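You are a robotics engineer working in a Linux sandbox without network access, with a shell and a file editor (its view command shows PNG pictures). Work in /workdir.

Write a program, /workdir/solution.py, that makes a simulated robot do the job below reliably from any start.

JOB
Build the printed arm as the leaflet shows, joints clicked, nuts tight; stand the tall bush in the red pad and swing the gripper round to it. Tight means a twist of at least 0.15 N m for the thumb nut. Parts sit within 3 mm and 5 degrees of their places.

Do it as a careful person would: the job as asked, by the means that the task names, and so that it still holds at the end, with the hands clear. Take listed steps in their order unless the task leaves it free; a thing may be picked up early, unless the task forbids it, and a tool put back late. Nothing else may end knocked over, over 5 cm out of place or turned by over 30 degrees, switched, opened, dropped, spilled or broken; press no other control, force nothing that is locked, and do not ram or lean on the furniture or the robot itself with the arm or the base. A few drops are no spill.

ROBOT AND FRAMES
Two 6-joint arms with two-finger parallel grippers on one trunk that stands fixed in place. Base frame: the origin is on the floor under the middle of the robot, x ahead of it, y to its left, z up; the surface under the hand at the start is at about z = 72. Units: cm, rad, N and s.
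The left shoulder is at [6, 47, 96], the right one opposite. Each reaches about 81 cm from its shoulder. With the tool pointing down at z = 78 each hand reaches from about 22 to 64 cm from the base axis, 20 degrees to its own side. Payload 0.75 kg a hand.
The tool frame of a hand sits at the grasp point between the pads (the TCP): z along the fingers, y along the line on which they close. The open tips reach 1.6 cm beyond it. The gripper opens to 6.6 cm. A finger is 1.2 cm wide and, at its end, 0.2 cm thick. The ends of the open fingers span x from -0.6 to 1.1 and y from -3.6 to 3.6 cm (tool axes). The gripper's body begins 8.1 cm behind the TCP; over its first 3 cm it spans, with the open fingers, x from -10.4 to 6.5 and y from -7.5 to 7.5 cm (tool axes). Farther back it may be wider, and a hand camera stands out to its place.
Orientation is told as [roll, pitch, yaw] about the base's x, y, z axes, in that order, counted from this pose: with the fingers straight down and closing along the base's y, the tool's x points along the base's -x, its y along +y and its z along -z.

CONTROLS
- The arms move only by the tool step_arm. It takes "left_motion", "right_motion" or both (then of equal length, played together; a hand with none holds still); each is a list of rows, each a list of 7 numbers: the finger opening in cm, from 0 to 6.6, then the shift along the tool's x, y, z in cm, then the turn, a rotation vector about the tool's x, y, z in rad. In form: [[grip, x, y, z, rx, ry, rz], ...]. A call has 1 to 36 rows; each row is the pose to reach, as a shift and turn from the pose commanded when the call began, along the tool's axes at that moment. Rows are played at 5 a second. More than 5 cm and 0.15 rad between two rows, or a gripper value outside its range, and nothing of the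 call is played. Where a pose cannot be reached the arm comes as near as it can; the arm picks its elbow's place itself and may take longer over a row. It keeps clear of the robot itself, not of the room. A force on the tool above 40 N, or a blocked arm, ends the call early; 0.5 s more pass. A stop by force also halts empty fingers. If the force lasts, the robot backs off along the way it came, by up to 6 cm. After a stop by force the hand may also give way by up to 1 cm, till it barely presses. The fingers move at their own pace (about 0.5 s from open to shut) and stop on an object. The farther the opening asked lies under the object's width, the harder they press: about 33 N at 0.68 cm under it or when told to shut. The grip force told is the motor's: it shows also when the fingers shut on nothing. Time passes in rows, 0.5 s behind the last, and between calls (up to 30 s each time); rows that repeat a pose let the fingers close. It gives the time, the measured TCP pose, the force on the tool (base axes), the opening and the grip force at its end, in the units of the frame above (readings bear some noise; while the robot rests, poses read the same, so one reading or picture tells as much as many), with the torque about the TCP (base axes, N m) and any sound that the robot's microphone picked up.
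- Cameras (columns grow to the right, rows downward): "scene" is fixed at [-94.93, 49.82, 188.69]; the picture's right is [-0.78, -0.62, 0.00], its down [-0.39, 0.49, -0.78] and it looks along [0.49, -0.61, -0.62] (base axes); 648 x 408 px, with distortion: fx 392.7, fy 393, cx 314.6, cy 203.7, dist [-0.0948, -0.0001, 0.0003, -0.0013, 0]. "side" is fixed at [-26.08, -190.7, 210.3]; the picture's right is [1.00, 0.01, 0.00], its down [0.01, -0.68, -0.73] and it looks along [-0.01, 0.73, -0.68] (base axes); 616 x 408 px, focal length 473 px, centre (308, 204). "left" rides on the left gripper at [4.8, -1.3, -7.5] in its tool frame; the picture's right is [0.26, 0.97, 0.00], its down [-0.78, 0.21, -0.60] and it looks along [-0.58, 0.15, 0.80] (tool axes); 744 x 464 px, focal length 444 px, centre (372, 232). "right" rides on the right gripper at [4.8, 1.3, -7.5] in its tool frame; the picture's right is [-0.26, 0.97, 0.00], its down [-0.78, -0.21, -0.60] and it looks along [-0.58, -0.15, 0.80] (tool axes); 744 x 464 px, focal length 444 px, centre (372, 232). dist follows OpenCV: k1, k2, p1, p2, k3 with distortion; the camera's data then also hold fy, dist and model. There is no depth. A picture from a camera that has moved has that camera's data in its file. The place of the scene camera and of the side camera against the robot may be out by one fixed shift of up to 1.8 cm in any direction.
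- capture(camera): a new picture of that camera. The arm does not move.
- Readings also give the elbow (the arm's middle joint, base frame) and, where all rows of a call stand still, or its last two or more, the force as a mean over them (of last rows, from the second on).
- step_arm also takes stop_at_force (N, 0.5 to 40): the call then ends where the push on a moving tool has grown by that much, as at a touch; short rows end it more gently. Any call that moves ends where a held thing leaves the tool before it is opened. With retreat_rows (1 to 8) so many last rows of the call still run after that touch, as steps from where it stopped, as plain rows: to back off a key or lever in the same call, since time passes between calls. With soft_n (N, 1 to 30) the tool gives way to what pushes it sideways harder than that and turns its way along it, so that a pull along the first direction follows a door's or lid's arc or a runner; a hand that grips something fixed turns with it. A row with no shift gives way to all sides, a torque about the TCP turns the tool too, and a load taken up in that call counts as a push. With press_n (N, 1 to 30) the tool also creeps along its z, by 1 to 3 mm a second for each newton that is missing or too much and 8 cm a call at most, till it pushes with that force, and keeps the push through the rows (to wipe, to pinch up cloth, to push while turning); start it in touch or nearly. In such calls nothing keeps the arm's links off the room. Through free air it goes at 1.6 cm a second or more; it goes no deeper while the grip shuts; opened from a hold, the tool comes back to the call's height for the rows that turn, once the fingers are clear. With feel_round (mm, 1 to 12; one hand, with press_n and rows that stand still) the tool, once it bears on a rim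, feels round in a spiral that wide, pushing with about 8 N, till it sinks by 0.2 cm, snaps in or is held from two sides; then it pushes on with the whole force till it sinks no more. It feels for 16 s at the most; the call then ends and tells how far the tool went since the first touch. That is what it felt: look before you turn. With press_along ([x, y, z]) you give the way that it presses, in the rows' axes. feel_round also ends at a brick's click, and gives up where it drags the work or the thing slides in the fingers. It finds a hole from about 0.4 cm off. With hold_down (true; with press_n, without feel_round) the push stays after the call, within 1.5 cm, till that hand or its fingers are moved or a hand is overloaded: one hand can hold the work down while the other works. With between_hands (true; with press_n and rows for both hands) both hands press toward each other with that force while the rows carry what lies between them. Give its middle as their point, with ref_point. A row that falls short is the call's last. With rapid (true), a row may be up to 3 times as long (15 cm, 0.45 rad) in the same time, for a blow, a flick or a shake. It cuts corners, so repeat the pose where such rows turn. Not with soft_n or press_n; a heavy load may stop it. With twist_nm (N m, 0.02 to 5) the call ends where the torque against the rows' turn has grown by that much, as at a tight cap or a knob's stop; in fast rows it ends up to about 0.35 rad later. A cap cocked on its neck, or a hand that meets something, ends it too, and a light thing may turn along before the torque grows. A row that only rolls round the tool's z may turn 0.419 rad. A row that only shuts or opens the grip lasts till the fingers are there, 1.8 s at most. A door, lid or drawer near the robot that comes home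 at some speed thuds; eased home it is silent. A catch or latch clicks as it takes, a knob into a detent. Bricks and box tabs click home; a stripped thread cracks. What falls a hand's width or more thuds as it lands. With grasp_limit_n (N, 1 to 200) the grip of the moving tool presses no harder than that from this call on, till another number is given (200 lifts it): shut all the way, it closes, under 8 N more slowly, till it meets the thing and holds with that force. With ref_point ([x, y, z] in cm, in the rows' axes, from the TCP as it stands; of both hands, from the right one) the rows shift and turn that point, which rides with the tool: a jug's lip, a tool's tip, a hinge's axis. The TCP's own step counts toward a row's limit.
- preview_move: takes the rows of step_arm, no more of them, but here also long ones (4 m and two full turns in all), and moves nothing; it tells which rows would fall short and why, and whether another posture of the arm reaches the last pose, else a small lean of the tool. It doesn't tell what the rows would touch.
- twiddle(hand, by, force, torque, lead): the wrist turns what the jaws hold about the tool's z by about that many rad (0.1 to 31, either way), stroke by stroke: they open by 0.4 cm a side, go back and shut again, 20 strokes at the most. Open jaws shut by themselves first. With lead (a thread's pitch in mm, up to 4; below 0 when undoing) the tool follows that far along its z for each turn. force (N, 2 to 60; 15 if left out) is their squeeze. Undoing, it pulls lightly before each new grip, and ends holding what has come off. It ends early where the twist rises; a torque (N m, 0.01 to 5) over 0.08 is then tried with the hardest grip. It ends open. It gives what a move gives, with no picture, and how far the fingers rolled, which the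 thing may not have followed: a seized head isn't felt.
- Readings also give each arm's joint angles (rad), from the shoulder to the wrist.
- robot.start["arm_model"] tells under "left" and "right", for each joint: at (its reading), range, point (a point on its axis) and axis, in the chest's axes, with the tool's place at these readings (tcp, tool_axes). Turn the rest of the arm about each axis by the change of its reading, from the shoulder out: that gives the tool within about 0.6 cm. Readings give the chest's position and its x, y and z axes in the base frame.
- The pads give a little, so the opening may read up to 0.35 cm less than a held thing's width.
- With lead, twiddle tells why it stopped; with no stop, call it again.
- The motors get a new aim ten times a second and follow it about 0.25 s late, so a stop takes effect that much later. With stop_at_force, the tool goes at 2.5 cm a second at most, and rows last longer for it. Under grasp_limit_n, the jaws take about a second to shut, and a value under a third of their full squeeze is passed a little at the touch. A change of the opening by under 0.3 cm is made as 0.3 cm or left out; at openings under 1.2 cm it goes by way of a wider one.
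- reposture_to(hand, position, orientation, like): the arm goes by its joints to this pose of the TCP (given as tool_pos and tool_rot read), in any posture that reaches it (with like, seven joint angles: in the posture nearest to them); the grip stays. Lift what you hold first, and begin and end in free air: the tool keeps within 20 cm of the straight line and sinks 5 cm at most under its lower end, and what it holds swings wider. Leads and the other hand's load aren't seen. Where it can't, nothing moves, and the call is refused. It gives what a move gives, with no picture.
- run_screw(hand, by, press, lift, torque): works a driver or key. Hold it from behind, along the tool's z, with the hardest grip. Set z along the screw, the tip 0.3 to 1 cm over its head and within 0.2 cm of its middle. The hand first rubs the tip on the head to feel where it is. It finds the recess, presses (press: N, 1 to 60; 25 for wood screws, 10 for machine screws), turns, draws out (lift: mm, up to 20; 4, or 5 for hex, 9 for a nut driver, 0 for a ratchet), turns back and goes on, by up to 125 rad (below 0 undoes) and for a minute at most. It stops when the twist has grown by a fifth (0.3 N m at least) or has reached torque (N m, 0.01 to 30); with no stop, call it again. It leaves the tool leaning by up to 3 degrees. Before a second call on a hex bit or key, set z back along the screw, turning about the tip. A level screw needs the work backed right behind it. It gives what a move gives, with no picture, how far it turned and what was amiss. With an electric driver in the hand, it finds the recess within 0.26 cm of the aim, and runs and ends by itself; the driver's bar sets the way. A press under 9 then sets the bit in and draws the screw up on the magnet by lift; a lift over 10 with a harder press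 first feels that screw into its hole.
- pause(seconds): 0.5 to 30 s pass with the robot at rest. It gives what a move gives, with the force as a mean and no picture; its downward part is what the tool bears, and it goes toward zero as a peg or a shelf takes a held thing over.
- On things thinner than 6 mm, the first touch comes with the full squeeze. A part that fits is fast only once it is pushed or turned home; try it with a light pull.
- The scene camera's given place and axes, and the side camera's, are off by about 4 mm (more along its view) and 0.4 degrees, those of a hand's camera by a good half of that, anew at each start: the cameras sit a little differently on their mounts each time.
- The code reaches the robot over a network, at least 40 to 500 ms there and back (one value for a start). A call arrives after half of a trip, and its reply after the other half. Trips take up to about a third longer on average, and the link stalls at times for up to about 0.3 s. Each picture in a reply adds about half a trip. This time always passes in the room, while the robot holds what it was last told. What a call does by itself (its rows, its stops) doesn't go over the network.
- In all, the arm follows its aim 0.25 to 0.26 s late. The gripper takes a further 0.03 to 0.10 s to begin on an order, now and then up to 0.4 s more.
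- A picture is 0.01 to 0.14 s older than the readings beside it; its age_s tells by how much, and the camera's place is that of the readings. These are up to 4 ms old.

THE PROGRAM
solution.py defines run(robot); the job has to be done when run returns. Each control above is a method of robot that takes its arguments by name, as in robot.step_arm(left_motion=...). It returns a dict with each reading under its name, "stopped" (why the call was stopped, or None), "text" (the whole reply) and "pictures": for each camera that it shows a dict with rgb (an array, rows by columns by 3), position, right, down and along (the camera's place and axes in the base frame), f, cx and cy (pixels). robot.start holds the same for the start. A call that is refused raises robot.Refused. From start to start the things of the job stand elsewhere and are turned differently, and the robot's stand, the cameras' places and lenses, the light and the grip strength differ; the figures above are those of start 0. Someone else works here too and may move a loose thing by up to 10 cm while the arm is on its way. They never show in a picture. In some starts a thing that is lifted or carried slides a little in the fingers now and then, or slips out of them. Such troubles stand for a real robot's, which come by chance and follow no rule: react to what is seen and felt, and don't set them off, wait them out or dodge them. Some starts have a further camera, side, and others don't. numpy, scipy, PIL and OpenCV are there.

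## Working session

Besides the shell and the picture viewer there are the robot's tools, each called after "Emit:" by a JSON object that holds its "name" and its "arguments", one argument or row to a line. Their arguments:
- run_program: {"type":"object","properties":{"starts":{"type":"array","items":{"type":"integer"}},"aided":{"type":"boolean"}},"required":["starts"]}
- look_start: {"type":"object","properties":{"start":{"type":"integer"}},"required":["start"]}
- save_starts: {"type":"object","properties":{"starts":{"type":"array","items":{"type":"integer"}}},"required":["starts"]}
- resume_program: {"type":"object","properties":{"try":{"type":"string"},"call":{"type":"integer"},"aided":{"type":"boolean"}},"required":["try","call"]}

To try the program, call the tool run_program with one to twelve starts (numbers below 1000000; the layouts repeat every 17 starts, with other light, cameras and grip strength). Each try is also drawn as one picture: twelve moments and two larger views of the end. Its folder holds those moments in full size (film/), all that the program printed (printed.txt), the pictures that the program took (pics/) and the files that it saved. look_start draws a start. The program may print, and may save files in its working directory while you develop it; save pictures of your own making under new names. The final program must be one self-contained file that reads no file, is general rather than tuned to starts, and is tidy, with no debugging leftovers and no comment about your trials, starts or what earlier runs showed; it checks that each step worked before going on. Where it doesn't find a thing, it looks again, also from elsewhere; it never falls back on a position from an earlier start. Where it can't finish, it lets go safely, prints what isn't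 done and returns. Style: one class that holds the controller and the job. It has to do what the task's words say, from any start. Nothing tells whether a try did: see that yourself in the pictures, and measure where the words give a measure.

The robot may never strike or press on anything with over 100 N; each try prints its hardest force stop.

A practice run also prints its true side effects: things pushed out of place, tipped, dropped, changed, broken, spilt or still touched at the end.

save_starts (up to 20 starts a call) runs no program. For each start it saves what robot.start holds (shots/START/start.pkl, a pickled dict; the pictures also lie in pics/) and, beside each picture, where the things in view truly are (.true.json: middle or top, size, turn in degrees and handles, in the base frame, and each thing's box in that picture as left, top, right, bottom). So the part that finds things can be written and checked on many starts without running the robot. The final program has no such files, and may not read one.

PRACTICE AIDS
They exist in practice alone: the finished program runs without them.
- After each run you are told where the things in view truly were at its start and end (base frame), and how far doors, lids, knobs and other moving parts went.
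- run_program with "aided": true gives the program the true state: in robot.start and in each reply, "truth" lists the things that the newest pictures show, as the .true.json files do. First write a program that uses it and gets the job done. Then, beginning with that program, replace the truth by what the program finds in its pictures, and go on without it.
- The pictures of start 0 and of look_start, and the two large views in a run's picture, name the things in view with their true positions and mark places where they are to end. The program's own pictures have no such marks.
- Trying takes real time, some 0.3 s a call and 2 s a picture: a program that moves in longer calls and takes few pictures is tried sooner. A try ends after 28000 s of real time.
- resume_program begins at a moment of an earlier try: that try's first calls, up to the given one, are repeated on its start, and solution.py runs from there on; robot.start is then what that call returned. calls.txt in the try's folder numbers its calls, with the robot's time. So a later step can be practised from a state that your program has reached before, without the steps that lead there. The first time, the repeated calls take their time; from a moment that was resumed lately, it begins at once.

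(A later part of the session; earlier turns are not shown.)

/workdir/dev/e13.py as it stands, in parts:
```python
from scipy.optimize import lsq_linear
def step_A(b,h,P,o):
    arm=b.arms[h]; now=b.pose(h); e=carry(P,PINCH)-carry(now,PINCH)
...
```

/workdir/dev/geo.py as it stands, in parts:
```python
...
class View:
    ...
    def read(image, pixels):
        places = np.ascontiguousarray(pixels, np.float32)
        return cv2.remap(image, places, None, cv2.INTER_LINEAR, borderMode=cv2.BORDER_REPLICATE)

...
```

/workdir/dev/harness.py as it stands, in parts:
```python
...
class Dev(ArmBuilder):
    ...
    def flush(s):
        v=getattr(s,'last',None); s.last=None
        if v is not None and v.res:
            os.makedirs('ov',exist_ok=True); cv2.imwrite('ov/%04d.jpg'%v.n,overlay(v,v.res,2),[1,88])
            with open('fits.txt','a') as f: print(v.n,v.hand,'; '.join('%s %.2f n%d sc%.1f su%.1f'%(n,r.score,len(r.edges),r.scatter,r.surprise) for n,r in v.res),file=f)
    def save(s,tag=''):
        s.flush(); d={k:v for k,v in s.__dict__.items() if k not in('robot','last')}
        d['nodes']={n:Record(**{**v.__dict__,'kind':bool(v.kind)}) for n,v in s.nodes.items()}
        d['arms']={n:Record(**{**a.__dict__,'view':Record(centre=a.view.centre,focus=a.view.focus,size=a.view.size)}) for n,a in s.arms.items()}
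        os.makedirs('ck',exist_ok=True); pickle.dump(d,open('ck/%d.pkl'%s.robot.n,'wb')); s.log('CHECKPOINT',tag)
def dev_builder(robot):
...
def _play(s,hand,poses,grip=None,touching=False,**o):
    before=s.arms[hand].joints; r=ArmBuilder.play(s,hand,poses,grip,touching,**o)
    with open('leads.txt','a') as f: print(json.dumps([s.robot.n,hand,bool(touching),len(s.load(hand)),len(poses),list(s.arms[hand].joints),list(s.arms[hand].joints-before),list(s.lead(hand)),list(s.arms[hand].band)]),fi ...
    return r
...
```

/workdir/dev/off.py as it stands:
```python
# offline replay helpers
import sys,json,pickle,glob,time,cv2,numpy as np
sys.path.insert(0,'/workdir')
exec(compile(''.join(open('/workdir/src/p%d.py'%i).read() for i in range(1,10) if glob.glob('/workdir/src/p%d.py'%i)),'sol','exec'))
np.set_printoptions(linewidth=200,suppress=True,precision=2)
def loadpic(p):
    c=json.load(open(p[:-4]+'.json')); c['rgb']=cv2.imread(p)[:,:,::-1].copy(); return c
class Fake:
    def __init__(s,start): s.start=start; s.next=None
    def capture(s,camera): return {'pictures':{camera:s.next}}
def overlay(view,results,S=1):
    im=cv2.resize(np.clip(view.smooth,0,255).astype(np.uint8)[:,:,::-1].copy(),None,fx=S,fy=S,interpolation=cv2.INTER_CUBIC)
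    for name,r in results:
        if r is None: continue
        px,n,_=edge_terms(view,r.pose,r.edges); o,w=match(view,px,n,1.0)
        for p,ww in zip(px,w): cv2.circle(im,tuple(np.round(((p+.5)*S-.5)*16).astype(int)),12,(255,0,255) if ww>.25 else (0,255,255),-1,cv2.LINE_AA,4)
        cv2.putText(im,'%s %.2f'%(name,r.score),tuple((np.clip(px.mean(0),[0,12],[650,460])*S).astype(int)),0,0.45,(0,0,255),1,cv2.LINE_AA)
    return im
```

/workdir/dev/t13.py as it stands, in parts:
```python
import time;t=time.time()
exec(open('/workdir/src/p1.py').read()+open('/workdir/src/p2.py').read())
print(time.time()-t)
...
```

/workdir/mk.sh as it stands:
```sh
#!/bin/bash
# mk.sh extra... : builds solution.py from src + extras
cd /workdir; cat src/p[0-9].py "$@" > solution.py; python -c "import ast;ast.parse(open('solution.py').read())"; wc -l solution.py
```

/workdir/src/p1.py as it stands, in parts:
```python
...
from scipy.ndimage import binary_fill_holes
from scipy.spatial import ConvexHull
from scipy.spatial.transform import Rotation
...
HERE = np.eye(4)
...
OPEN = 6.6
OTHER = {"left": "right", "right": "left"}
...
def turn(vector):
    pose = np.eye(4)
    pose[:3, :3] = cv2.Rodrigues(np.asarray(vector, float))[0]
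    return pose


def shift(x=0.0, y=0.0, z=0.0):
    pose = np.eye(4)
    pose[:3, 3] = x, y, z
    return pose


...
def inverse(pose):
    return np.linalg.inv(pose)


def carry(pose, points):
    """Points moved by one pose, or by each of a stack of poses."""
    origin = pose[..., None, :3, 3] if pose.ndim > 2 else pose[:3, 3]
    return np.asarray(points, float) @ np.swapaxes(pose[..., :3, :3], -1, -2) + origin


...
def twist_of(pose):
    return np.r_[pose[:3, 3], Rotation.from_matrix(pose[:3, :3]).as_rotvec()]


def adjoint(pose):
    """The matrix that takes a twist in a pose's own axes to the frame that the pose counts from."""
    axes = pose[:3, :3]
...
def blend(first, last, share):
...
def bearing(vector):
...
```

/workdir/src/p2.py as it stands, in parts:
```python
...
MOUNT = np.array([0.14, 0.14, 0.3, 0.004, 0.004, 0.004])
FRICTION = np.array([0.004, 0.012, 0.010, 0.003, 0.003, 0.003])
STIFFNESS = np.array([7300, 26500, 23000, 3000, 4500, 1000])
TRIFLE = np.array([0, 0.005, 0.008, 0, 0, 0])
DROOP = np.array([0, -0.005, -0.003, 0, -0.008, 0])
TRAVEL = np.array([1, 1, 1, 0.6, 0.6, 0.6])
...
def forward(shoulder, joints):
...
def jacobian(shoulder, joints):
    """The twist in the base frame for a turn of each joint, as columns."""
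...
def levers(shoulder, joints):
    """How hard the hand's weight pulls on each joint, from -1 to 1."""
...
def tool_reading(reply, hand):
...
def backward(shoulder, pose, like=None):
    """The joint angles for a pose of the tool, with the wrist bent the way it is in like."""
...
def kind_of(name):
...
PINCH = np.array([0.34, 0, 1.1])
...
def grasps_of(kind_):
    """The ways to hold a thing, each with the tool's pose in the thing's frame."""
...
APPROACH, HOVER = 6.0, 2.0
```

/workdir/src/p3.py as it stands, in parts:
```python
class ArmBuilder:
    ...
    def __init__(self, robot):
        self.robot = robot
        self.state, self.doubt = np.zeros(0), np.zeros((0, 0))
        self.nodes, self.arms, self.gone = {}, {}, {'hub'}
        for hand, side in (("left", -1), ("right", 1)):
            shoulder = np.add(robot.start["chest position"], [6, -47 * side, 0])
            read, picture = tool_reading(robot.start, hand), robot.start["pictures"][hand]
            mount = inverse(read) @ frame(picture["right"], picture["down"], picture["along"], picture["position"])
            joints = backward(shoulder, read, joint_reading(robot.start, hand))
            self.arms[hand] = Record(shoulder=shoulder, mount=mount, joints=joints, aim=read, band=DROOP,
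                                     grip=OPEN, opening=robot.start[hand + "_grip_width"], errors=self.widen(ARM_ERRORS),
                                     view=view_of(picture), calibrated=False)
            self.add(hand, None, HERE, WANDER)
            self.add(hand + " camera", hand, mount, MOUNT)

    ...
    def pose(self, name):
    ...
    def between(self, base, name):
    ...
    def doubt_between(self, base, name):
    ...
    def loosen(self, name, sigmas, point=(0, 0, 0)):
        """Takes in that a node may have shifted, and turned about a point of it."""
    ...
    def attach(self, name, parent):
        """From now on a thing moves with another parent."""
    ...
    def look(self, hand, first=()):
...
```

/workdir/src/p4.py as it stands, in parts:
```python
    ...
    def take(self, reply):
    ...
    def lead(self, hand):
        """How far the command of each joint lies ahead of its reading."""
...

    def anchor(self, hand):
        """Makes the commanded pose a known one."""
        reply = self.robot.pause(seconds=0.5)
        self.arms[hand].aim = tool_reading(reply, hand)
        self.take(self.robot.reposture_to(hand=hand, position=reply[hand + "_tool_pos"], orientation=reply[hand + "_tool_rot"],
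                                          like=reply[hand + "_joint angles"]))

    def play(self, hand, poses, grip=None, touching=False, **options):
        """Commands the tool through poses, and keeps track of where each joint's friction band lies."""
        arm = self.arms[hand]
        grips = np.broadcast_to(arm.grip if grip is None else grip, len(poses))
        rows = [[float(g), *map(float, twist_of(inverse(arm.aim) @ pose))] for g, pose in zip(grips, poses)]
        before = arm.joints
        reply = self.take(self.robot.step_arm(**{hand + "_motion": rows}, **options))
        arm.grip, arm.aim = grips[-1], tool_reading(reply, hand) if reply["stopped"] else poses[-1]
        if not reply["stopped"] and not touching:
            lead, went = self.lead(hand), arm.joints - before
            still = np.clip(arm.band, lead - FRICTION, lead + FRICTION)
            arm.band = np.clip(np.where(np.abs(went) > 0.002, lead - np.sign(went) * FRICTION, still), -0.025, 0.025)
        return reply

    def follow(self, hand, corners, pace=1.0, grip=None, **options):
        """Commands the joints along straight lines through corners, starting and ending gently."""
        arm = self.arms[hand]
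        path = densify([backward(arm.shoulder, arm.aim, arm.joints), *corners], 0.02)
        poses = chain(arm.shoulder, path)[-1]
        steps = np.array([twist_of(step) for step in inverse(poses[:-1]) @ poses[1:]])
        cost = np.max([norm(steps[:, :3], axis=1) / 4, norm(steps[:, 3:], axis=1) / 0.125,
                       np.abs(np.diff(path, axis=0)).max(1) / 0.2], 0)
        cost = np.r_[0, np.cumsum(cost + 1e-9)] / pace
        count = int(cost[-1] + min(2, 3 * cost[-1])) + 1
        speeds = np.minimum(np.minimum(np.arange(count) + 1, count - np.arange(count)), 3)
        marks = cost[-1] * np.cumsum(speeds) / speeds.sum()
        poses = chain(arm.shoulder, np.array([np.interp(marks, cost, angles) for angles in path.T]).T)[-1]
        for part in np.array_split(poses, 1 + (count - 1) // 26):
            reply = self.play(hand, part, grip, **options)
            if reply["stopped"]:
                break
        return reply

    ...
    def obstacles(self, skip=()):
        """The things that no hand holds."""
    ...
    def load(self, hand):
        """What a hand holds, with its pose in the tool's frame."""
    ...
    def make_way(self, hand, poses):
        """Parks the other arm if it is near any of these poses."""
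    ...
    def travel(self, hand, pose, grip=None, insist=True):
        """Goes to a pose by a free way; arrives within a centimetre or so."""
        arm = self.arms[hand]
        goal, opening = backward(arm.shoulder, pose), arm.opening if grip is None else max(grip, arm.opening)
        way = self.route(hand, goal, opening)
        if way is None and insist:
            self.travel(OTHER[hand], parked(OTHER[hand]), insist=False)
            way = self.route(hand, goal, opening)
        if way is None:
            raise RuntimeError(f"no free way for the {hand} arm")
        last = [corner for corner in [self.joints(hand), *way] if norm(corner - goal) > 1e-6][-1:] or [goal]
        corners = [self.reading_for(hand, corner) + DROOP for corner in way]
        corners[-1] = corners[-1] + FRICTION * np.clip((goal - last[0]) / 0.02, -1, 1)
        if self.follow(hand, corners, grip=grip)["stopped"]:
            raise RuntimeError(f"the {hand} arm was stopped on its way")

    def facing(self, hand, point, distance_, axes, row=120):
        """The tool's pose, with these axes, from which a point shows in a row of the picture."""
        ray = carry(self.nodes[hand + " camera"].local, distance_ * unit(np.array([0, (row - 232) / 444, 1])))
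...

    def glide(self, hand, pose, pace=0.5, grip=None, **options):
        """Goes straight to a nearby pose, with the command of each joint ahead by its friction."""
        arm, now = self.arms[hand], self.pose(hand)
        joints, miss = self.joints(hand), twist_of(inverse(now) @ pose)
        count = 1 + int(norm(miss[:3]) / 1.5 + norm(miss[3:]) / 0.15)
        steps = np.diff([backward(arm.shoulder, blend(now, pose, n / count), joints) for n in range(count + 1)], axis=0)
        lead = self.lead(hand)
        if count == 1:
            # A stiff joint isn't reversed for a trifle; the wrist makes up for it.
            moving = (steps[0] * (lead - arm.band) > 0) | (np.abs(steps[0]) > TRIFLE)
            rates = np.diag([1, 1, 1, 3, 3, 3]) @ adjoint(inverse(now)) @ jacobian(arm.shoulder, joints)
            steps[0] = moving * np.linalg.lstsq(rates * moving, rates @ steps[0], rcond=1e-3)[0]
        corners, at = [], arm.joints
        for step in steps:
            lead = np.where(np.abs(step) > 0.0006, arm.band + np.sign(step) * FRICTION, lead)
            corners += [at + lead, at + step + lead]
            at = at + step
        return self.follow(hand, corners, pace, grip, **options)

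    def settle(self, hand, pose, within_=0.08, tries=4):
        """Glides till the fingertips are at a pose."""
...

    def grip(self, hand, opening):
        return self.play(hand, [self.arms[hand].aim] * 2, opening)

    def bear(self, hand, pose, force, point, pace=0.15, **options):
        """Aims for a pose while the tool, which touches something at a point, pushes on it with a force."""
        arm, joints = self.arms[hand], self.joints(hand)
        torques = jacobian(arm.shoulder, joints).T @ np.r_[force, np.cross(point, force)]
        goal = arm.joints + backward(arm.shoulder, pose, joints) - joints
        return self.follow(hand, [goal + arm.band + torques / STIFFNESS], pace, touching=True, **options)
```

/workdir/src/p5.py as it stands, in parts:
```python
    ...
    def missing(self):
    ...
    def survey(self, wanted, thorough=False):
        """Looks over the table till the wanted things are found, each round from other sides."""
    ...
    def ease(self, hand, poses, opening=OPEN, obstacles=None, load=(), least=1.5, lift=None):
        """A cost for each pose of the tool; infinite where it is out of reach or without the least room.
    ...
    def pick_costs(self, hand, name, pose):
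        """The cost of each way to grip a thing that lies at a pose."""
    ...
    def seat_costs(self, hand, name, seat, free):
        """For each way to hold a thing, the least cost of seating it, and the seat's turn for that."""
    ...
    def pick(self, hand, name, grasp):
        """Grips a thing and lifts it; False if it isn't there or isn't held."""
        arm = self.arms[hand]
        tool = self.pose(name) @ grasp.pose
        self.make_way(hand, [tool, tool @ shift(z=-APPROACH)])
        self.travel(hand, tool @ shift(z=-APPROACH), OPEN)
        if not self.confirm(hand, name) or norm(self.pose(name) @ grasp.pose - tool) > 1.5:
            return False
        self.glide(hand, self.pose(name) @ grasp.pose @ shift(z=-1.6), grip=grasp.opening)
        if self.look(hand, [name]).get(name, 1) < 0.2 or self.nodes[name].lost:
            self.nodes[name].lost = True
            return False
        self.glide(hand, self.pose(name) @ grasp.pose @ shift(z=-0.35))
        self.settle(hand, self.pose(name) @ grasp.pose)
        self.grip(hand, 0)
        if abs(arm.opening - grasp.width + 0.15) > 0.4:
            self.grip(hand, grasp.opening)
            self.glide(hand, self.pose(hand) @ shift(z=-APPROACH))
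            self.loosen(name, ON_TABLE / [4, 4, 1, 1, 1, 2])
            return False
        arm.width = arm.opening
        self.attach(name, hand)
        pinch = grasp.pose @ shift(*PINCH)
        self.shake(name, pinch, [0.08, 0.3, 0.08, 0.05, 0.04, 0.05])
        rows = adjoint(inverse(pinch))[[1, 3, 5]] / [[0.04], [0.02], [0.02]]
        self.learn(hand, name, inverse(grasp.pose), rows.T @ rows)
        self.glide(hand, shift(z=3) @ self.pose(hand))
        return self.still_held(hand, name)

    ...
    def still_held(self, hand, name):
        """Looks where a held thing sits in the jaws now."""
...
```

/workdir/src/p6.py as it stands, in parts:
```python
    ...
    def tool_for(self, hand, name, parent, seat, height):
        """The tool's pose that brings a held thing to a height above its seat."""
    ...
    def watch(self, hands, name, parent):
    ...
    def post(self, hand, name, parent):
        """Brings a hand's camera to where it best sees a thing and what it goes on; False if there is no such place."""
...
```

```bash
cd /workdir; cat runs/017_start0/log.txt | sed 's/  */ /g'
```

```text
9 17 -3.0 F [-7.37 1.52 12.39] M [-0.2, 0.06, -0.22] dq [-0.6 0.05 -1.62 -6.86 3.03 4.49] lead [ 0.6 4.46 4.01 2.29 -8.27 -4.51] tau [-0.84 3.18 -1.13 0.14 -1.68 -0.02] slip [-0.14 0.13 0.2 ]
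11 20 -8.0 F [-5.17 -0.88 18.65] M [0.26, 0.16, 0.14] dq [ 4.2 -2.12 -2.93 -22.63 -5.4 19.77] lead [ -4.2 14.16 9.3 10.46 -8.58 -19.81] tau [ 0.21 6.29 1.2 -0.33 -1.54 -0.01] slip [-0.31 0.09 -0.06]
13 23 -14.0 F [-2.38 -0.38 23.51] M [0.24, 0.15, 0.22] dq [ 6.04 -4.08 -0.32 -18.7 -10.59 14.29] lead [ -6.04 25.15 11.46 -2.61 -13.88 -14.36] tau [ 0.09 8.85 3.3 -0.82 -1.83 -0.01] slip [-0.37 0.02 0.03]
15 26 -20.0 F [-7.36 2.34 30.99] M [0.26, 0.08, -0.02] dq [ 8.54 -4.55 -4.16 -38.5 -12.6 28.08] lead [ -8.54 34.65 20.08 8.06 -22.36 -28.19] tau [-1.18 10.58 2.25 -0.72 -3.16 -0.03] slip [-0.45 0.05 -0.12]
16 28 ! step_arm stopped in row 4 (right hand): the force on the tool passed its limit at 50 N (the readings are from after the stop); the commanded pose is now the measured one ['stops so far', 'stopped in row 4 (right hand)']
17 30 -26.0 F [ 0.36 0.07 -0.9 ] M [-0.1, -0.03, -0.11] dq [ 8.89 -6.42 -4.85 -42.3 -18.58 27.04] lead [-0.56 -5.91 15.24 11.78 7.17 -9.23] tau [-0.02 -0.28 -0.01 0. 0.07 0. ] slip [ 0.29 -1.17 0.16]
18 32 ! step_arm stopped in row 8 (right hand): the force on the tool passed its limit at 40 N (the readings are from after the stop); the commanded pose is now the measured one ['stops so far', 'stopped in row 8 (right hand)']
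19 34 -31.0 F [-0.75 0.64 -0.2 ] M [-0.01, -0.01, -0.09] dq [ 11.48 -6.57 -4.46 -35.8 -23.99 16.73] lead [ 0.35 -5.98 14.52 6.02 6.96 -3.95] tau [-0.29 -0.28 -0.42 0.07 -0.16 -0. ] slip [ 1.06 -1.04 0.05]
19 34 [-0.19 0.59 2.11 1.32 0.54 -2.27]
32 59 -3.0 F [-7.4 -0.23 15.2 ] M [0.2, 0.17, -0.03] dq [ 0.24 -0.19 -0.22 1.62 0.91 -2.98] lead [-0.24 4.79 2.59 3.8 -6.07 2.97] tau [-0.12 4.52 -0.35 0. -1.65 0.02] slip [-0.12 -0.01 0.1 ]
34 62 -8.0 F [-8.01 -0.98 19.24] M [-0.31, 0.14, -0.02] dq [-0.2 -0.49 0.56 0.56 0.44 1.88] lead [ 0.2 12.75 5.78 13.88 -14.19 -1.89] tau [ 0.18 5.97 0.02 0.16 -2.14 0.02] slip [-0.2 -0.2 0.1]
36 66 -14.0 F [-9.35 -1.38 28.15] M [-0.19, 0.17, -0.03] dq [-2.74 -1.97 2.7 -1.15 -5.04 3.2 ] lead [ 2.74 23.43 8.39 26.43 -19.02 -3.22] tau [ 0.32 9.26 1.03 0.5 -2.96 0.03] slip [-0.19 -0.43 -0.02]
38 69 -20.0 F [-9.54 -2.97 34.88] M [-0.35, 0.12, 0.0] dq [-6.19 -3.38 0.76 12.16 -8.44 -9.74] lead [ 6.19 34.04 15.09 23.95 -25.94 9.71] tau [ 0.98 11.84 1.96 0.87 -3.75 0.03] slip [-0.27 -0.66 -0.06]
39 70 ! step_arm stopped in row 4 (right hand): the force on the tool passed its limit at 45 N (the readings are from after the stop); the commanded pose is now the measured one ['stops so far', 'stopped in row 4 (right hand)']
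40 72 -26.0 F [-1.08 1.11 2.9 ] M [0.2, 0.06, 0.04] dq [-5.21 -4.77 2.97 9.61 -9.76 -4.76] lead [-2.72 -7.69 5.25 -0.4 11.37 3.24] tau [-0.5 1.03 0.24 0.02 -0.07 0. ] slip [-0.54 -0.24 0.14]
41 75 ! step_arm stopped in row 9 (right hand): the force on the tool passed its limit at 54 N (the readings are from after the stop); the commanded pose is now the measured one ['stops so far', 'stopped in row 9 (right hand)']
42 76 -31.0 F [1.48 0.91 0.46] M [0.03, 0.04, -0.07] dq [-12.22 -8.37 1.48 27.22 -20.52 -20.01] lead [-3.63 -8.85 7.36 -1.27 8.02 1.23] tau [-0.34 0.58 0.84 0.17 0.24 -0.01] slip [-0.22 -0.35 0.16]
42 76 [ 0.34 0.62 2.02 -1.18 0.62 2.27]
57 102 -3.0 F [-8.36 -0.5 10.18] M [-0.05, -0.29, 0.01] dq [-1.58 0.02 -0.62 5.44 1.37 -5.06] lead [ 1.58 4.35 2.89 -5.44 -1.35 5.06] tau [-0.05 1.92 -2.08 -0.02 -1.81 0. ] slip [-0.02 0.05 0.1 ]
59 105 -8.0 F [-5.6 0.02 14.37] M [0.02, -0.06, -0.01] dq [-1.84 0. -0.59 5.44 1.35 -5.32] lead [ 1.84 11.65 6.65 -5.44 -1.3 5.32] tau [-0.17 4.21 -0.07 -0.06 -1.2 -0. ] slip [-0.02 -0.05 0.1 ]
61 108 -14.0 F [-3.55 -0.18 20.11] M [-0.06, 0.13, 0.06] dq [-2.1 -0.01 -0.56 5.45 1.33 -5.59] lead [ 2.1 20.41 11.16 -5.45 -1.25 5.59] tau [-0.03 6.91 1.87 -0.02 -0.76 0. ] slip [-0.02 -0.15 0.1 ]
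63 111 -20.0 F [-5.19 -0.51 24.46] M [0.05, -0.2, -0.02] dq [-1.68 0.96 -2.76 3.95 4.63 -3.93] lead [ 1.68 28.17 17.9 -3.94 -4.51 3.93] tau [ 0.04 8.19 1.86 0.01 -1.13 0. ] slip [ 0.05 -0.16 0.11]
65 114 -26.0 F [-3.29 0.11 30.4 ] M [-0.05, -0.1, 0.05] dq [-0.91 1.01 -2.86 0.43 4.84 -0.27] lead [ 0.91 36.87 22.55 -0.42 -4.69 0.27] tau [-0.14 10.95 3.78 -0.05 -0.72 -0. ] slip [ 0.05 -0.3 0.11]
67 117 -31.0 F [-3.06 -0.64 37.73] M [0.1, 0.22, -0.03] dq [-0.14 1.05 -2.96 -3.08 5.07 3.39] lead [ 0.14 44.1 26.44 3.1 -4.88 -3.39] tau [ 0.16 13.82 5.14 0.06 -0.69 0. ] slip [ 0.05 -0.43 0.11]
67 117 [ 0.08 0.57 1.96 -0. 0.6 0.08]
79 138 -3.0 F [-2.92 -1.15 13.74] M [0.02, -0.06, 0.0] dq [0. 0. 0. 0. 0. 0.] lead [ 0. 2.94 0.53 -0.04 -7.23 0.01] tau [-0.04 2.84 -0.84 -0.03 -2.08 0. ] slip [0. 0. 0.]
81 141 -8.0 F [-7.04 -4.25 23.15] M [0.1, -0.21, -0.02] dq [-0.14 1.31 -1.92 -0.03 2.61 -0.12] lead [ 0.14 6.53 3.35 -0.08 -21.9 0.14] tau [ 0.25 4.11 -2.7 0.18 -4.04 0. ] slip [ 0.08 -0.01 0.02]
83 144 -14.0 F [-1.3 -1.66 31.6 ] M [-0.25, 0.43, 0.07] dq [-2.12 0.78 -1.3 2.33 1.46 -4.79] lead [ 2.12 12.94 3.79 -2.53 -35.22 4.83] tau [ 0.25 7.77 0.46 0.17 -3.78 0. ] slip [ 0.17 -0.07 0.01]
85 147 -20.0 F [-2.01 -1.99 38.85] M [-0.19, 0.47, 0.02] dq [-2.18 -3.2 4.61 2.17 -7.47 -4.74] lead [ 2.18 22.79 -1.04 -2.46 -40.76 4.79] tau [ 0.25 9.47 0.44 0.16 -4.67 0. ] slip [ 0.15 -0.13 -0.17]
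86 148 ! step_arm stopped in row 3 (right hand): the force on the tool passed its limit at 43 N (the readings are from after the stop); the commanded pose is now the measured one ['stops so far', 'stopped in row 3 (right hand)']
87 150 -26.0 F [-4.38 -2.06 1.54] M [0.09, -0.21, 0.05] dq [-1.77 -3.32 4.2 3.59 -5.96 -5.11] lead [ -0.37 -9. 2.57 -10.66 3.57 12.2 ] tau [ 0.01 -0.73 -2.1 0.02 -1.07 0. ] slip [-0.07 0.18 0.05]
88 152 ! step_arm stopped in row 6 (right hand): the force on the tool passed its limit at 52 N (the readings are from after the stop); the commanded pose is now the measured one ['stops so far', 'stopped in row 6 (right hand)']
89 154 -31.0 F [-5.19 -1.99 1.93] M [0.09, -0.21, -0.06] dq [-4.17 -3.04 3.51 6.9 -5.59 -8.92] lead [-0.67 -8.94 2.41 -9.66 3.65 11.42] tau [-0.09 -0.79 -2.4 -0.05 -1.25 -0. ] slip [0.11 0.24 0.05]
89 154 [0.42 0.6 2.02 0. 1.03 0.02]
```

```bash
cd /workdir; cat > dev/t30.py <<'E'
from off import *
np.set_printoptions(precision=1)
L=[json.loads(l) for l in open('runs/016_start0/leads.txt')]
Q=np.array([l[5] for l in L]);D=np.array([l[6] for l in L]);E=np.array([l[7] for l in L])*1000; N=np.array([l[4] for l in L])
log=pickle.load(open('runs/016_start0/log.pkl','rb')); cs=np.array([[-0.63,0.80,1.16,-0.84,0.70,1.29],[-0.63,0.55,1.1,-0.4,0.6,0.5],[-0.63,0.35,1.6,0.9,0.7,-0.8],[-0.63,0.4,1.7,0,1.0,0]])
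C=np.argmin(norm(Q[:,None,1:]-cs[:,1:],axis=2),1)
for c in range(4):
    print(c,levers(np.array([6,47,96.]),cs[c]),end=' ')
    for j in range(6):
        p=E[(C==c)&(D[:,j]>0.004),j]; m=E[(C==c)&(D[:,j]<-0.004),j]
        f=lambda a:'%.0f(%.0f)'%(np.median(a),np.std(a)) if len(a)>2 else '-'
        print('|',f(p),f(m),end=' ')
    print()
E
python dev/t30.py
```

```text
0 [ 0.  -1.  -0.8 -0.4 -0.2  0. ] | 1(1) -5(1) | -2(2) -33(3) | 2(5) -11(7) | -0(7) -6(4) | -4(5) -10(4) | 5(5) -1(6) 
1 [ 0.  -1.  -0.9 -0.2 -0.7 -0. ] | 1(1) -5(2) | -8(8) -33(9) | 8(5) -7(6) | 1(5) -1(5) | -9(4) -15(5) | 1(5) -0(5) 
2 [ 0.  -0.8 -0.8  0.5 -0.2 -0. ] | 1(1) -4(2) | 0(2) -24(2) | 7(4) -11(3) | 15(4) 12(5) | 1(3) -3(3) | -11(6) -12(6) 
3 [ 0.  -0.7 -0.7  0.  -0.   0. ] | 1(3) -4(3) | -0(2) -25(2) | 3(3) -10(3) | 4(2) 0(3) | -0(4) -6(3) | -3(4) -5(3) 
```

```bash
cd /workdir; python - <<'E'
p=open('src/p1.py').read()
p=p.replace("from scipy.spatial import ConvexHull","from scipy.optimize import lsq_linear\nfrom scipy.spatial import ConvexHull")
open('src/p1.py','w').write(p)
p=open('src/p2.py').read()
p=p.replace("FRICTION = np.array([0.004, 0.012, 0.010, 0.003, 0.003, 0.003])","FRICTION = np.array([0.0025, 0.012, 0.007, 0.0015, 0.002, 0.002])")
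p=p.replace("STIFFNESS = np.array([7300, 26500, 23000, 3000, 4500, 1000])\nTRIFLE = np.array([0, 0.005, 0.008, 0, 0, 0])\n","STIFFNESS = np.array([7500, 28000, 28000, 4500, 8000, 1000])\n")
p=p.replace("DROOP = np.array([0, -0.005, -0.003, 0, -0.008, 0])","DROOP = np.array([0, -0.008, -0.003, 0, -0.004, 0])")
open('src/p2.py','w').write(p)
p=open('src/p3.py').read()
p=p.replace("joints=joints, aim=read, band=DROOP,","joints=joints, aim=forward(shoulder, joints + DROOP),\n                                     rest=DROOP, way=np.zeros(6),")
open('src/p3.py','w').write(p)
p=open('src/p4.py').read()
a=p.index("    def anchor("); b=p.index("    def follow(")
p=p[:a]+'''    def play(self, hand, poses, grip=None, touching=False, **options):
        """Commands the tool through poses.

        way tells to which side of its friction each joint is loaded, and rest is the lead of its
        command that would hold it in the middle.
        """
        arm = self.arms[hand]
        grips = np.broadcast_to(arm.grip if grip is None else grip, len(poses))
        rows = [[float(g), *map(float, twist_of(inverse(arm.aim) @ pose))] for g, pose in zip(grips, poses)]
        for step in np.diff([backward(arm.shoulder, pose, arm.joints) for pose in (arm.aim, *poses)], axis=0):
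            arm.way = np.clip(arm.way + step / FRICTION, -1, 1)
        reply = self.take(self.robot.step_arm(**{hand + "_motion": rows}, **options))
        arm.grip, arm.aim = grips[-1], poses[-1]
        if reply["stopped"]:
            arm.aim, arm.rest, arm.way = tool_reading(reply, hand), DROOP, np.clip(-DROOP / FRICTION, -1, 1)
        elif not touching:
            arm.rest = np.clip(self.lead(hand) - arm.way * FRICTION, DROOP - 0.035, DROOP + 0.035)
        return reply

'''+p[b:]
p=p.replace('''            raise RuntimeError(f"the {hand} arm was stopped on its way")
''','''            raise RuntimeError(f"the {hand} arm was stopped on its way")
        arm.aim = blend(arm.aim, forward(arm.shoulder, arm.joints + DROOP + arm.way * FRICTION), 0.4)
        arm.rest = self.lead(hand) - arm.way * FRICTION
''')
a=p.index("    def glide("); b=p.index("    def grip(")
p=p[:a]+'''    def stride(self, hand, steps, pace, grip=None, **options):
        """Turns the joints by steps, with the command of each ahead by its friction."""
        arm, corners = self.arms[hand], []
        at, way = arm.joints + arm.rest, arm.way
        for step in steps:
            step = step * ((step * way > 0) | (np.abs(step) > 0.0008))
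            way = np.where(step != 0, np.sign(step), way)
            corners += [at + way * FRICTION, at + step + way * FRICTION]
            at = at + step
        return self.follow(hand, corners, pace, grip, **options)

    def glide(self, hand, pose, pace=0.4, grip=None, **options):
        """Goes straight to a nearby pose."""
        now, joints = self.pose(hand), self.joints(hand)
        miss = twist_of(inverse(now) @ pose)
        count = 1 + int(norm(miss[:3]) / 1.5 + norm(miss[3:]) / 0.15)
        path = [backward(self.arms[hand].shoulder, blend(now, pose, n / count), joints) for n in range(count + 1)]
        return self.stride(hand, np.diff(path, axis=0), pace, grip, **options)

    def nudge(self, hand, pose, point):
        """A small step toward a pose, most exact at a point; shoulder and elbow aren't reversed for a trifle."""
        arm, at, weights = self.arms[hand], shift(*point), np.array([1, 1, 1, 7, 7, 7])
        miss = np.r_[weights * twist_of(inverse(at) @ pose @ inverse(self.pose(hand)) @ at), np.zeros(6)]
        rates = np.r_[weights[:, None] * (adjoint(inverse(at)) @ jacobian(arm.shoulder, self.joints(hand))), 2 * np.eye(6)]
        stiff = np.sign(arm.way) * [0, 1, 1, 0, 0, 0]
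        step = lsq_linear(rates, miss, (np.where(stiff > 0, 0, -1), np.where(stiff < 0, 0, 1)))
        if step.cost > 0.03:
            step = lsq_linear(rates, miss)
        return self.stride(hand, [step.x], 0.2)

    def advance(self, hand, goal, point, axis, till=0.0, patience=4):
        """Steps along an axis that ends at a goal of the tool, till so far from it; False where it stalls.

        The point, in the tool's frame, is the one to keep on the line.
        """
        stalls, nearest = 0, np.inf
        for _ in range(40):
            miss = carry(goal, point) - carry(self.pose(hand), point)
            left = miss @ axis
            stalls, nearest = (0, left) if left < nearest - 0.08 else (stalls + 1, nearest)
            self.trace(hand, left, miss - left * axis)
            if left < till + 0.06 or stalls >= patience:
                break
            wanted = max(till, left - 0.3) * axis + 0.3 * (miss - left * axis)
            if self.nudge(hand, shift(*-wanted) @ goal, carry(self.pose(hand), point))["stopped"]:
                break
        return left < till + 0.06

    def trace(self, *values):
        pass

'''+p[b:]
p=p.replace("[goal + arm.band + torques / STIFFNESS]","[goal + arm.rest + FRICTION * np.clip(torques / STIFFNESS / FRICTION, -1, 1) + torques / STIFFNESS]")
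open('src/p4.py','w').write(p)
p=open('src/p5.py').read()
p=p.replace('''        self.glide(hand, self.pose(name) @ grasp.pose @ shift(z=-0.35))
        self.settle(hand, self.pose(name) @ grasp.pose)
''','''        tool = self.pose(name) @ grasp.pose
        self.advance(hand, tool, PINCH, tool[:3, 2], patience=2)
''')
open('src/p5.py','w').write(p)
p=open('dev/harness.py').read()
p=p.replace("s.arms[hand].band","s.arms[hand].rest")
p+='''def _trace(s,hand,left,side): s.log('     adv %.1f'%(left*10),side*10,'rest',(s.arms[hand].rest*1000).round(0))
Dev.trace=_trace
'''
open('dev/harness.py','w').write(p)
E
cat >> src/p6.py <<'E'

    def bring(self, hand, name, parent, seat, free):
        """Carries a held thing to just above its seat, with the other camera looking on."""
        hover = self.tool_for(hand, name, parent, seat, free + HOVER)
        self.make_way(hand, [hover, self.tool_for(hand, name, parent, seat, 0)])
        self.travel(hand, hover)
        return self.still_held(hand, name)

    def lower(self, hand, name, parent, seat, height, patience=4):
        axis = -(self.pose(parent) @ seat)[:3, 2]
        return self.advance(hand, self.tool_for(hand, name, parent, seat, 0), self.between(hand, name)[:3, 3], axis, height, patience)
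E
cat > dev/e12.py <<'E'
def choose(b,name,parent,seat,free):
    best=[]
    for h in b.arms:
        pc=b.pick_costs(h,name,b.pose(name)); sc,tw=b.seat_costs(h,name,b.pose(parent)@seat,free); i=np.argmin(pc+sc); best.append(((pc+sc)[i],h,i,seat@tw[i]))
    c,h,i,seat=min(best,key=lambda e:e[0]); g=grasps_of(kind_of(name))[i]; b.log(name,'cost',c,h,g.tilt,g.roll,g.width)
    return h,g,seat
def st(b,tag,name,parent,seat,h,r=None): b.log(tag,b.miss(name,parent,seat)*[10,10,10,57,57,57],*([r[h+'_force'],r[h+'_moment']] if r else [np.sqrt(np.diag(b.doubt_between(parent,name)))*[10,10,10,57,57,57]]))
def put_on(b,name,parent,seat,free,forces):
    h,g,seat=choose(b,name,parent,seat,free); S=lambda t,r=None:st(b,t,name,parent,seat,h,r)
    ok=b.pick(h,name,g); b.log('picked',ok,b.arms[h].opening,twist_of(g.pose@b.between(h,name)))
    b.bring(h,name,parent,seat,free); S('hover')
    b.post(OTHER[h],name,parent); b.look(OTHER[h],[parent,name]); S('other')
    b.lower(h,name,parent,seat,free+0.7); b.watch([h,OTHER[h]],name,parent); S('look'); b.save('above '+name)
    ok=b.lower(h,name,parent,seat,max(0.1,free-0.5)); b.watch([h,OTHER[h]],name,parent); S('entered %s'%ok)
    for F in forces:
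        for k in range(8):
            z=b.miss(name,parent,seat)[2]; up=(b.pose(parent)@seat)[:3,2]
            r=b.bear(h,b.tool_for(h,name,parent,seat,z-0.3),-F*up,b.pose(name)[:3,3]); S('bear %d'%F,r)
            if z-b.miss(name,parent,seat)[2]<0.06: break
    b.watch([h,OTHER[h]],name,parent); S('look')
    b.bear(h,b.pose(h),0*Z,b.pose(name)[:3,3],0.3); b.save('pressed '+name)
    return h,g,seat
def let_go(b,h,g,name,parent,seat):
    b.attach(name,parent); b.grip(h,min(OPEN,g.width+0.8)); b.loosen(name,[.05,.05,.1,.02,.02,.02]); b.glide(h,b.pose(h)@shift(z=-5))
    b.watch([h,OTHER[h]],name,parent); st(b,'released',name,parent,seat,h); b.save('released '+name)
def run(robot):
    b=dev_builder(robot)
    try:
        if not b.resumed:
            b.survey(b.missing(),True); b.save('survey')
        h,g,seat=put_on(b,'foot','hub',HERE,2.35,(2,5,10)); let_go(b,h,g,'foot','hub',seat)
        h,g,seat=put_on(b,'brass nut 1','foot',shift(-3.7,0,1.2),1.15,(2,4))
    except Exception: b.log(traceback.format_exc())
    b.flush()
E
./mk.sh dev/harness.py dev/e12.py
```

```text
1501 solution.py
```

Emit:
{"name": "run_program", "arguments": {
  "starts": [0]
}}

```text
start 0: the program ran to its end; ended at 303 s after 160 calls; force stops 0; side effects: arm nut1 is still touched; picture: runs/018_start0/film.png
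truly, at the start (base frame, cm): arm foot middle [55.3, 15.9, 73.2], turned -66.0 degrees; gear motor middle [43.8, 7.7, 73.9], turned -120.0 degrees; motor clamp middle [31.3, -3.5, 72.5], turned -93.0 degrees; tall bush middle [29.1, -19.5, 73.8], turned -100.0 degrees; arm column middle [63.6, 7.4, 76.6], turned -106.0 degrees; shoulder bracket middle [67.9, 16.5, 75.6], turned -92.0 degrees; upper arm middle [55.1, -27.5, 73.6], turned -90.0 degrees; forearm middle [48.8, -25.5, 73.2], turned -12.0 degrees; elbow cap middle [32.5, -13.1, 72.7], turned -96.0 degrees; gripper body middle [38.9, -21.4, 73.2], turned -101.0 degrees; gripper finger middle [37.1, -28.5, 72.6], turned -93.0 degrees; gripper finger middle [37.1, -32.9, 72.6], turned -78.0 degrees; thumb nut middle [40.7, 29.3, 72.7], turned 143.0 degrees; thumb nut middle [35.4, 8.6, 72.7], turned -177.0 degrees; thumb nut middle [41.4, 22.0, 72.7], turned -163.0 degrees; thumb nut middle [35.8, 20.8, 72.7], turned -177.0 degrees
truly, at the end (base frame, cm): arm foot middle [52.5, 0.6, 85.4], turned -74.0 degrees; gear motor middle [43.8, 7.7, 73.9], turned -120.0 degrees; motor clamp middle [31.3, -3.5, 72.5], turned -93.0 degrees; tall bush middle [29.1, -19.5, 73.8], turned -100.0 degrees; arm column middle [63.6, 7.4, 76.6], turned -106.0 degrees; shoulder bracket middle [67.9, 16.5, 75.6], turned -92.0 degrees; upper arm middle [55.1, -27.5, 73.6], turned -90.0 degrees; forearm middle [48.8, -25.5, 73.2], turned -12.0 degrees; elbow cap middle [32.5, -13.1, 72.7], turned -96.0 degrees; gripper body middle [38.9, -21.4, 73.2], turned -101.0 degrees; gripper finger middle [37.1, -28.5, 72.6], turned -93.0 degrees; gripper finger middle [37.1, -32.9, 72.6], turned -78.0 degrees; thumb nut middle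 [40.7, 29.3, 72.7], turned 143.0 degrees; thumb nut middle [51.5, 4.1, 86.7], turned 138.0 degrees; thumb nut middle [41.4, 22.0, 72.7], turned -163.0 degrees; thumb nut middle [35.8, 20.8, 72.7], turned -177.0 degrees
```

```bash
cd /workdir; cat runs/018_start0/log.txt | sed 's/  */ /g'
```

```text
78 171 CHECKPOINT survey
78 171 foot cost 3.0119244680275705 left 0.8377580409572782 0 4.52
82 179 adv 17.6 [-0.24 -0.5 0.4 ] rest [-0. -5. -4. -6. -2. 6.]
83 181 adv 14.4 [ 0.33 -0.15 0.3 ] rest [ 2. -4. -6. -7. 3. 7.]
84 182 adv 10.7 [-0.3 -0.52 0.39] rest [ 2. -6. -6. 3. 6. -1.]
85 184 adv 8.0 [-0.6 0. -0.27] rest [-0. -8. -4. 4. -0. 1.]
86 185 adv 4.9 [ 0.18 -0.44 0.53] rest [ 0. -8. -7. 16. 2. -14.]
87 187 adv 2.1 [ 0.36 -0.47 0.65] rest [ 0. -7. -6. -0. 4. -1.]
88 188 adv -0.8 [ 0.2 -0.09 0.18] rest [ 1. -10. -3. 1. 3. -1.]
91 192 picked True 4.45 [ 0.01 0.01 0.12 -0. 0. -0. ]
93 196 hover [-1.41 -2.37 37.87 -0.35 0.33 0.31] [1.77 1.4 1.71 0.47 0.39 0.38]
95 200 other [ 0.13 -2.4 38.1 -0.31 0.34 0.16] [0.33 0.78 0.55 0.32 0.26 0.33]
95 200 adv 38.1 [ 2.28 0.75 -0. ] rest [ 1. -9. -7. -1. -0. -1.]
96 203 adv 35.6 [-0.42 0.6 0. ] rest [ 0. -13. 3. -8. -6. 6.]
97 204 adv 34.9 [-0.98 1. 0. ] rest [ 1. -12. 6. -8. -6. 3.]
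98 206 adv 33.9 [-1.62 1.19 0. ] rest [ -0. -11. 7. 2. -2. -3.]
99 207 adv 29.8 [-1.62 -0.5 0. ] rest [ 1. -11. 6. -8. 4. 9.]
101 207 look [-0.55 1.72 29.49 -0.23 0.68 0.16] [0.27 0.64 0.47 0.28 0.21 0.27]
101 207 CHECKPOINT above foot
101 207 adv 29.5 [-1.52 -0.98 0. ] rest [ 1. -11. 6. -8. 4. 9.]
102 211 adv 28.0 [-0.31 0.45 0. ] rest [ 2. -10. 0. -13. 1. 8.]
103 212 adv 23.0 [ 0.61 -0.11 -0. ] rest [ 1. -13. -2. -3. -2. 0.]
104 214 adv 22.5 [-0.41 0.37 0. ] rest [ -0. -14. 8. -10. -12. 9.]
105 215 adv 19.9 [-0.01 0.66 0. ] rest [ -0. -15. 10. -7. -15. 5.]
106 216 adv 17.1 [-0. 0.66 0. ] rest [ 3. -15. 7. -13. -5. 6.]
108 216 entered True [-0.49 -0.55 16.71 0.28 0.36 0.19] [0.26 0.6 0.47 0.22 0.2 0.24]
109 219 bear 2 [ 0.89 -0.32 16.05 0.16 -0.29 0.13] [7.9, -6.5, 2.5] [0.12, 0.1, -0.35]
110 221 bear 2 [ 0.89 -0.32 15.85 0.16 -0.29 0.13] [7.1, -5.5, 3.9] [0.12, 0.08, -0.3]
111 223 bear 5 [ 0.76 -0.35 12.39 0.19 -0.44 -0.06] [5.0, -6.8, 6.4] [0.06, 0.07, -0.28]
112 224 bear 5 [ 0.84 -0.36 8.75 0.08 -0.42 0.16] [9.0, -7.3, 6.3] [0.09, 0.07, -0.31]
113 226 bear 5 [ 0.68 -0.43 5.08 0. -0.4 0.07] [6.7, -5.3, 6.5] [-0.02, 0.1, -0.24]
114 227 bear 5 [ 0.68 -0.17 3.48 0.35 -0.37 0.23] [12.1, -10.8, 5.6] [0.08, 0.1, -0.35]
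115 229 bear 5 [ 0.53 -0.34 3.17 0.35 -0.37 0.17] [2.7, -2.1, 7.7] [0.22, 0.16, -0.39]
116 231 bear 10 [ 0.54 -0.12 2.97 -0.01 -0.5 0.36] [2.6, -2.5, 12.9] [-0.24, 0.05, -0.07]
118 231 look [-0.25 -0.52 2.43 0.01 -0.36 0.4 ] [0.26 0.57 0.45 0.22 0.2 0.23]
119 235 CHECKPOINT pressed foot
123 238 released [-0.2 0.11 2.08 -0.03 -0.15 0.69] [0.21 0.28 0.22 0.26 0.23 0.29]
123 238 CHECKPOINT released foot
123 238 brass nut 1 cost 2.3457285537703245 left 0.4886921905584123 0 2.14
128 252 adv 16.3 [2.88 1.13 1.53] rest [-1. -8. -3. -3. 2. -1.]
129 254 adv 14.3 [0.88 2.28 0.47] rest [ 1. -8. 2. 2. -1. -4.]
130 256 adv 11.4 [-1.33 0.67 -0.7 ] rest [-2. -6. 1. 0. 2. -1.]
131 257 adv 8.8 [-0.31 0.64 -0.16] rest [-1. -5. -0. -2. 4. 5.]
132 258 adv 4.4 [ 1.65 -1.56 0.87] rest [ 1. -10. -1. -4. -2. 5.]
133 260 adv 2.3 [ 1. -0.97 0.53] rest [ 2. -6. -6. -6. -0. 8.]
134 262 adv -0.2 [ 0.42 -0.7 0.22] rest [ 2. -7. -5. -3. -2. 9.]
137 265 picked True 2.08 [ 0.04 0.01 0.09 0. 0.02 -0. ]
139 270 hover [-3.41 -1.24 28.94 -0.1 0.02 -0.08] [0.88 0.55 0.61 0.48 0.53 1.07]
141 277 other [-0.52 -0.07 28.22 -0.11 -0.87 -0.26] [0.39 0.36 0.31 0.45 0.48 1.06]
141 277 adv 28.2 [ 0.36 -0.38 -0. ] rest [ -0. -10. -4. 1. -3. -3.]
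142 279 adv 25.6 [-0.71 -1.22 -0. ] rest [-1. -7. -9. -4. 2. 4.]
143 281 adv 22.6 [-0.52 -0.45 -0. ] rest [-2. -9. -6. -2. -0. 2.]
144 282 adv 20.0 [-1.2 0.34 0. ] rest [ -3. -12. 1. 0. -4. 2.]
145 284 adv 19.3 [0.16 0.91 0. ] rest [ -2. -11. 1. 2. -4. 0.]
146 285 adv 19.2 [0.26 1.02 0. ] rest [-2. -9. 1. 4. -3. -1.]
147 286 adv 18.6 [0.12 0.72 0. ] rest [ 0. -10. 2. -3. -4. 4.]
149 286 look [ 0.58 -0.56 18.27 -0.14 0.59 -0.1 ] [0.21 0.17 0.17 0.36 0.36 1.01]
149 286 CHECKPOINT above brass nut 1
149 286 adv 18.3 [0.11 0.8 0. ] rest [ 0. -10. 2. -3. -4. 4.]
150 290 adv 18.2 [-0.79 1.91 0. ] rest [-0. -8. -2. -1. -3. 1.]
151 291 adv 13.5 [1.03 0.66 0. ] rest [ 1. -10. -3. -0. -6. 4.]
152 293 adv 10.9 [-0.37 -0.09 -0. ] rest [ 0. -14. 8. -3. -18. 5.]
153 294 adv 5.7 [-0.66 -0.35 -0. ] rest [ -1. -14. -1. 2. -6. -3.]
155 294 entered True [-0.12 0.49 5.27 -0.14 0.06 -0.24] [0.19 0.15 0.16 0.36 0.34 1. ]
156 297 bear 2 [ 0.82 0.82 5.41 0.03 -0.48 -0.18] [11.2, -9.3, 5.5] [0.27, 0.18, -0.08]
157 299 bear 4 [ 0.93 0.94 5.43 0.12 -0.6 -0.13] [0.0, -0.3, 7.0] [-0.2, -0.2, 0.06]
159 299 look [ 0.15 0.56 5.23 0.1 -0.79 -0.13] [0.19 0.14 0.15 0.35 0.33 1. ]
160 303 CHECKPOINT pressed brass nut 1
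```

```bash
cd /workdir; echo 018_start0 160 > dev/resume.txt; python - <<'E'
p=open('dev/e12.py').read()
p=p[:p.index('def run(')]
open('dev/e12lib.py','w').write(p)
E
cat > dev/e14.py <<'E'
def tru(b,near):
    t=min(b.robot.truth,key=lambda t:norm(np.subtract(t['centre'],near))) if b.robot.truth else None
    return t and (t['name'],t['centre'],t.get('yaw'))
def run(robot):
    b=dev_builder(robot)
    try:
        h,name,parent='left','brass nut 1','foot'; arm=b.arms[h]
        A=shift(*b.pose(name)[:3,3]); G=inverse(A)@b.pose(h); b.attach(name,parent)
        ang=np.radians(np.arange(-120,121,10)); c=b.ease(h,[A@turn(a*Z)@G for a in ang],3.6,b.obstacles([name]),least=0.2,lift=Z); b.log(c)
        ok=np.flatnonzero(c<2.2); lo,hi=ang[ok[0]],ang[ok[-1]]; b.log(lo,hi); at=0
        def sweep(a0,a1,pace,dz=0,**o):
            j=b.joints(h); path=[j]+[backward(arm.shoulder,shift(z=dz)@A@turn(a*Z)@G,j) for a in np.linspace(a0,a1,10)[1:]]
            return b.stride(h,np.diff(path,axis=0),pace,**o)
        def off(): 
            return (carry(b.pose(h)@inverse(G),[0,0,0])-A[:3,3])*10
        for k in range(14):
            r=sweep(at,lo,0.6,-0.2,touching=True,twist_nm=0.3); b.log('turned',off(),r[h+'_force'],r[h+'_moment'])
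            b.grip(h,3.6); b.look(OTHER[h],[parent,name]); b.log('   ',b.miss(name,parent,shift(-3.7,0,1.2))[:3]*10,tru(b,A[:3,3]),tru(b,b.pose('foot')[:3,3]))
            b.loosen(name,[0,0,0.05,0,0,0]); A[2,3]=b.pose(name)[2,3]
            a=bearing((b.pose(h)@inverse(G))[:3,0]); sweep(a,hi,1.0); o=off(); b.nudge(h,A@turn(hi*Z)@G,A[:3,3]); b.log('   back',o,off()); b.grip(h,0); at=hi
        b.save('strokes')
    except Exception: b.log(traceback.format_exc())
    b.flush()
E
./mk.sh dev/harness.py dev/e12lib.py dev/e14.py
```

```text
1515 solution.py
```

Emit:
{"name": "resume_program", "arguments": {
  "try": "018_start0",
  "call": 160,
  "aided": true
}}

```text
start 0: the program ran to its end; ended at 581 s after 97 calls; force stops 0; side effects: none; picture: runs/019_start0/film.png
truly, at the start (base frame, cm): arm foot middle [55.3, 15.9, 73.2], turned -66.0 degrees; gear motor middle [43.8, 7.7, 73.9], turned -120.0 degrees; motor clamp middle [31.3, -3.5, 72.5], turned -93.0 degrees; tall bush middle [29.1, -19.5, 73.8], turned -100.0 degrees; arm column middle [63.6, 7.4, 76.6], turned -106.0 degrees; shoulder bracket middle [67.9, 16.5, 75.6], turned -92.0 degrees; upper arm middle [55.1, -27.5, 73.6], turned -90.0 degrees; forearm middle [48.8, -25.5, 73.2], turned -12.0 degrees; elbow cap middle [32.5, -13.1, 72.7], turned -96.0 degrees; gripper body middle [38.9, -21.4, 73.2], turned -101.0 degrees; gripper finger middle [37.1, -28.5, 72.6], turned -93.0 degrees; gripper finger middle [37.1, -32.9, 72.6], turned -78.0 degrees; thumb nut middle [40.7, 29.3, 72.7], turned 143.0 degrees; thumb nut middle [35.4, 8.6, 72.7], turned -177.0 degrees; thumb nut middle [41.4, 22.0, 72.7], turned -163.0 degrees; thumb nut middle [35.8, 20.8,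 72.7], turned -177.0 degrees
truly, at the end (base frame, cm): arm foot middle [52.5, 0.5, 85.4], turned -130.0 degrees; gear motor middle [43.8, 7.7, 73.9], turned -120.0 degrees; motor clamp middle [31.3, -3.5, 72.5], turned -93.0 degrees; tall bush middle [29.1, -19.5, 73.8], turned -100.0 degrees; arm column middle [63.6, 7.4, 76.6], turned -106.0 degrees; shoulder bracket middle [67.9, 16.5, 75.6], turned -92.0 degrees; upper arm middle [55.1, -27.5, 73.6], turned -90.0 degrees; forearm middle [48.8, -25.5, 73.2], turned -12.0 degrees; elbow cap middle [32.5, -13.1, 72.7], turned -96.0 degrees; gripper body middle [38.9, -21.4, 73.2], turned -101.0 degrees; gripper finger middle [37.1, -28.5, 72.6], turned -93.0 degrees; gripper finger middle [37.1, -32.9, 72.6], turned -78.0 degrees; thumb nut middle [40.7, 29.3, 72.7], turned 143.0 degrees; thumb nut middle [54.9, 3.3, 86.5], turned -126.0 degrees; thumb nut middle [41.4, 22.0, 72.7], turned -163.0 degrees; thumb nut middle [35.8, 20.8, 72.7], turned -177.0 degrees
```

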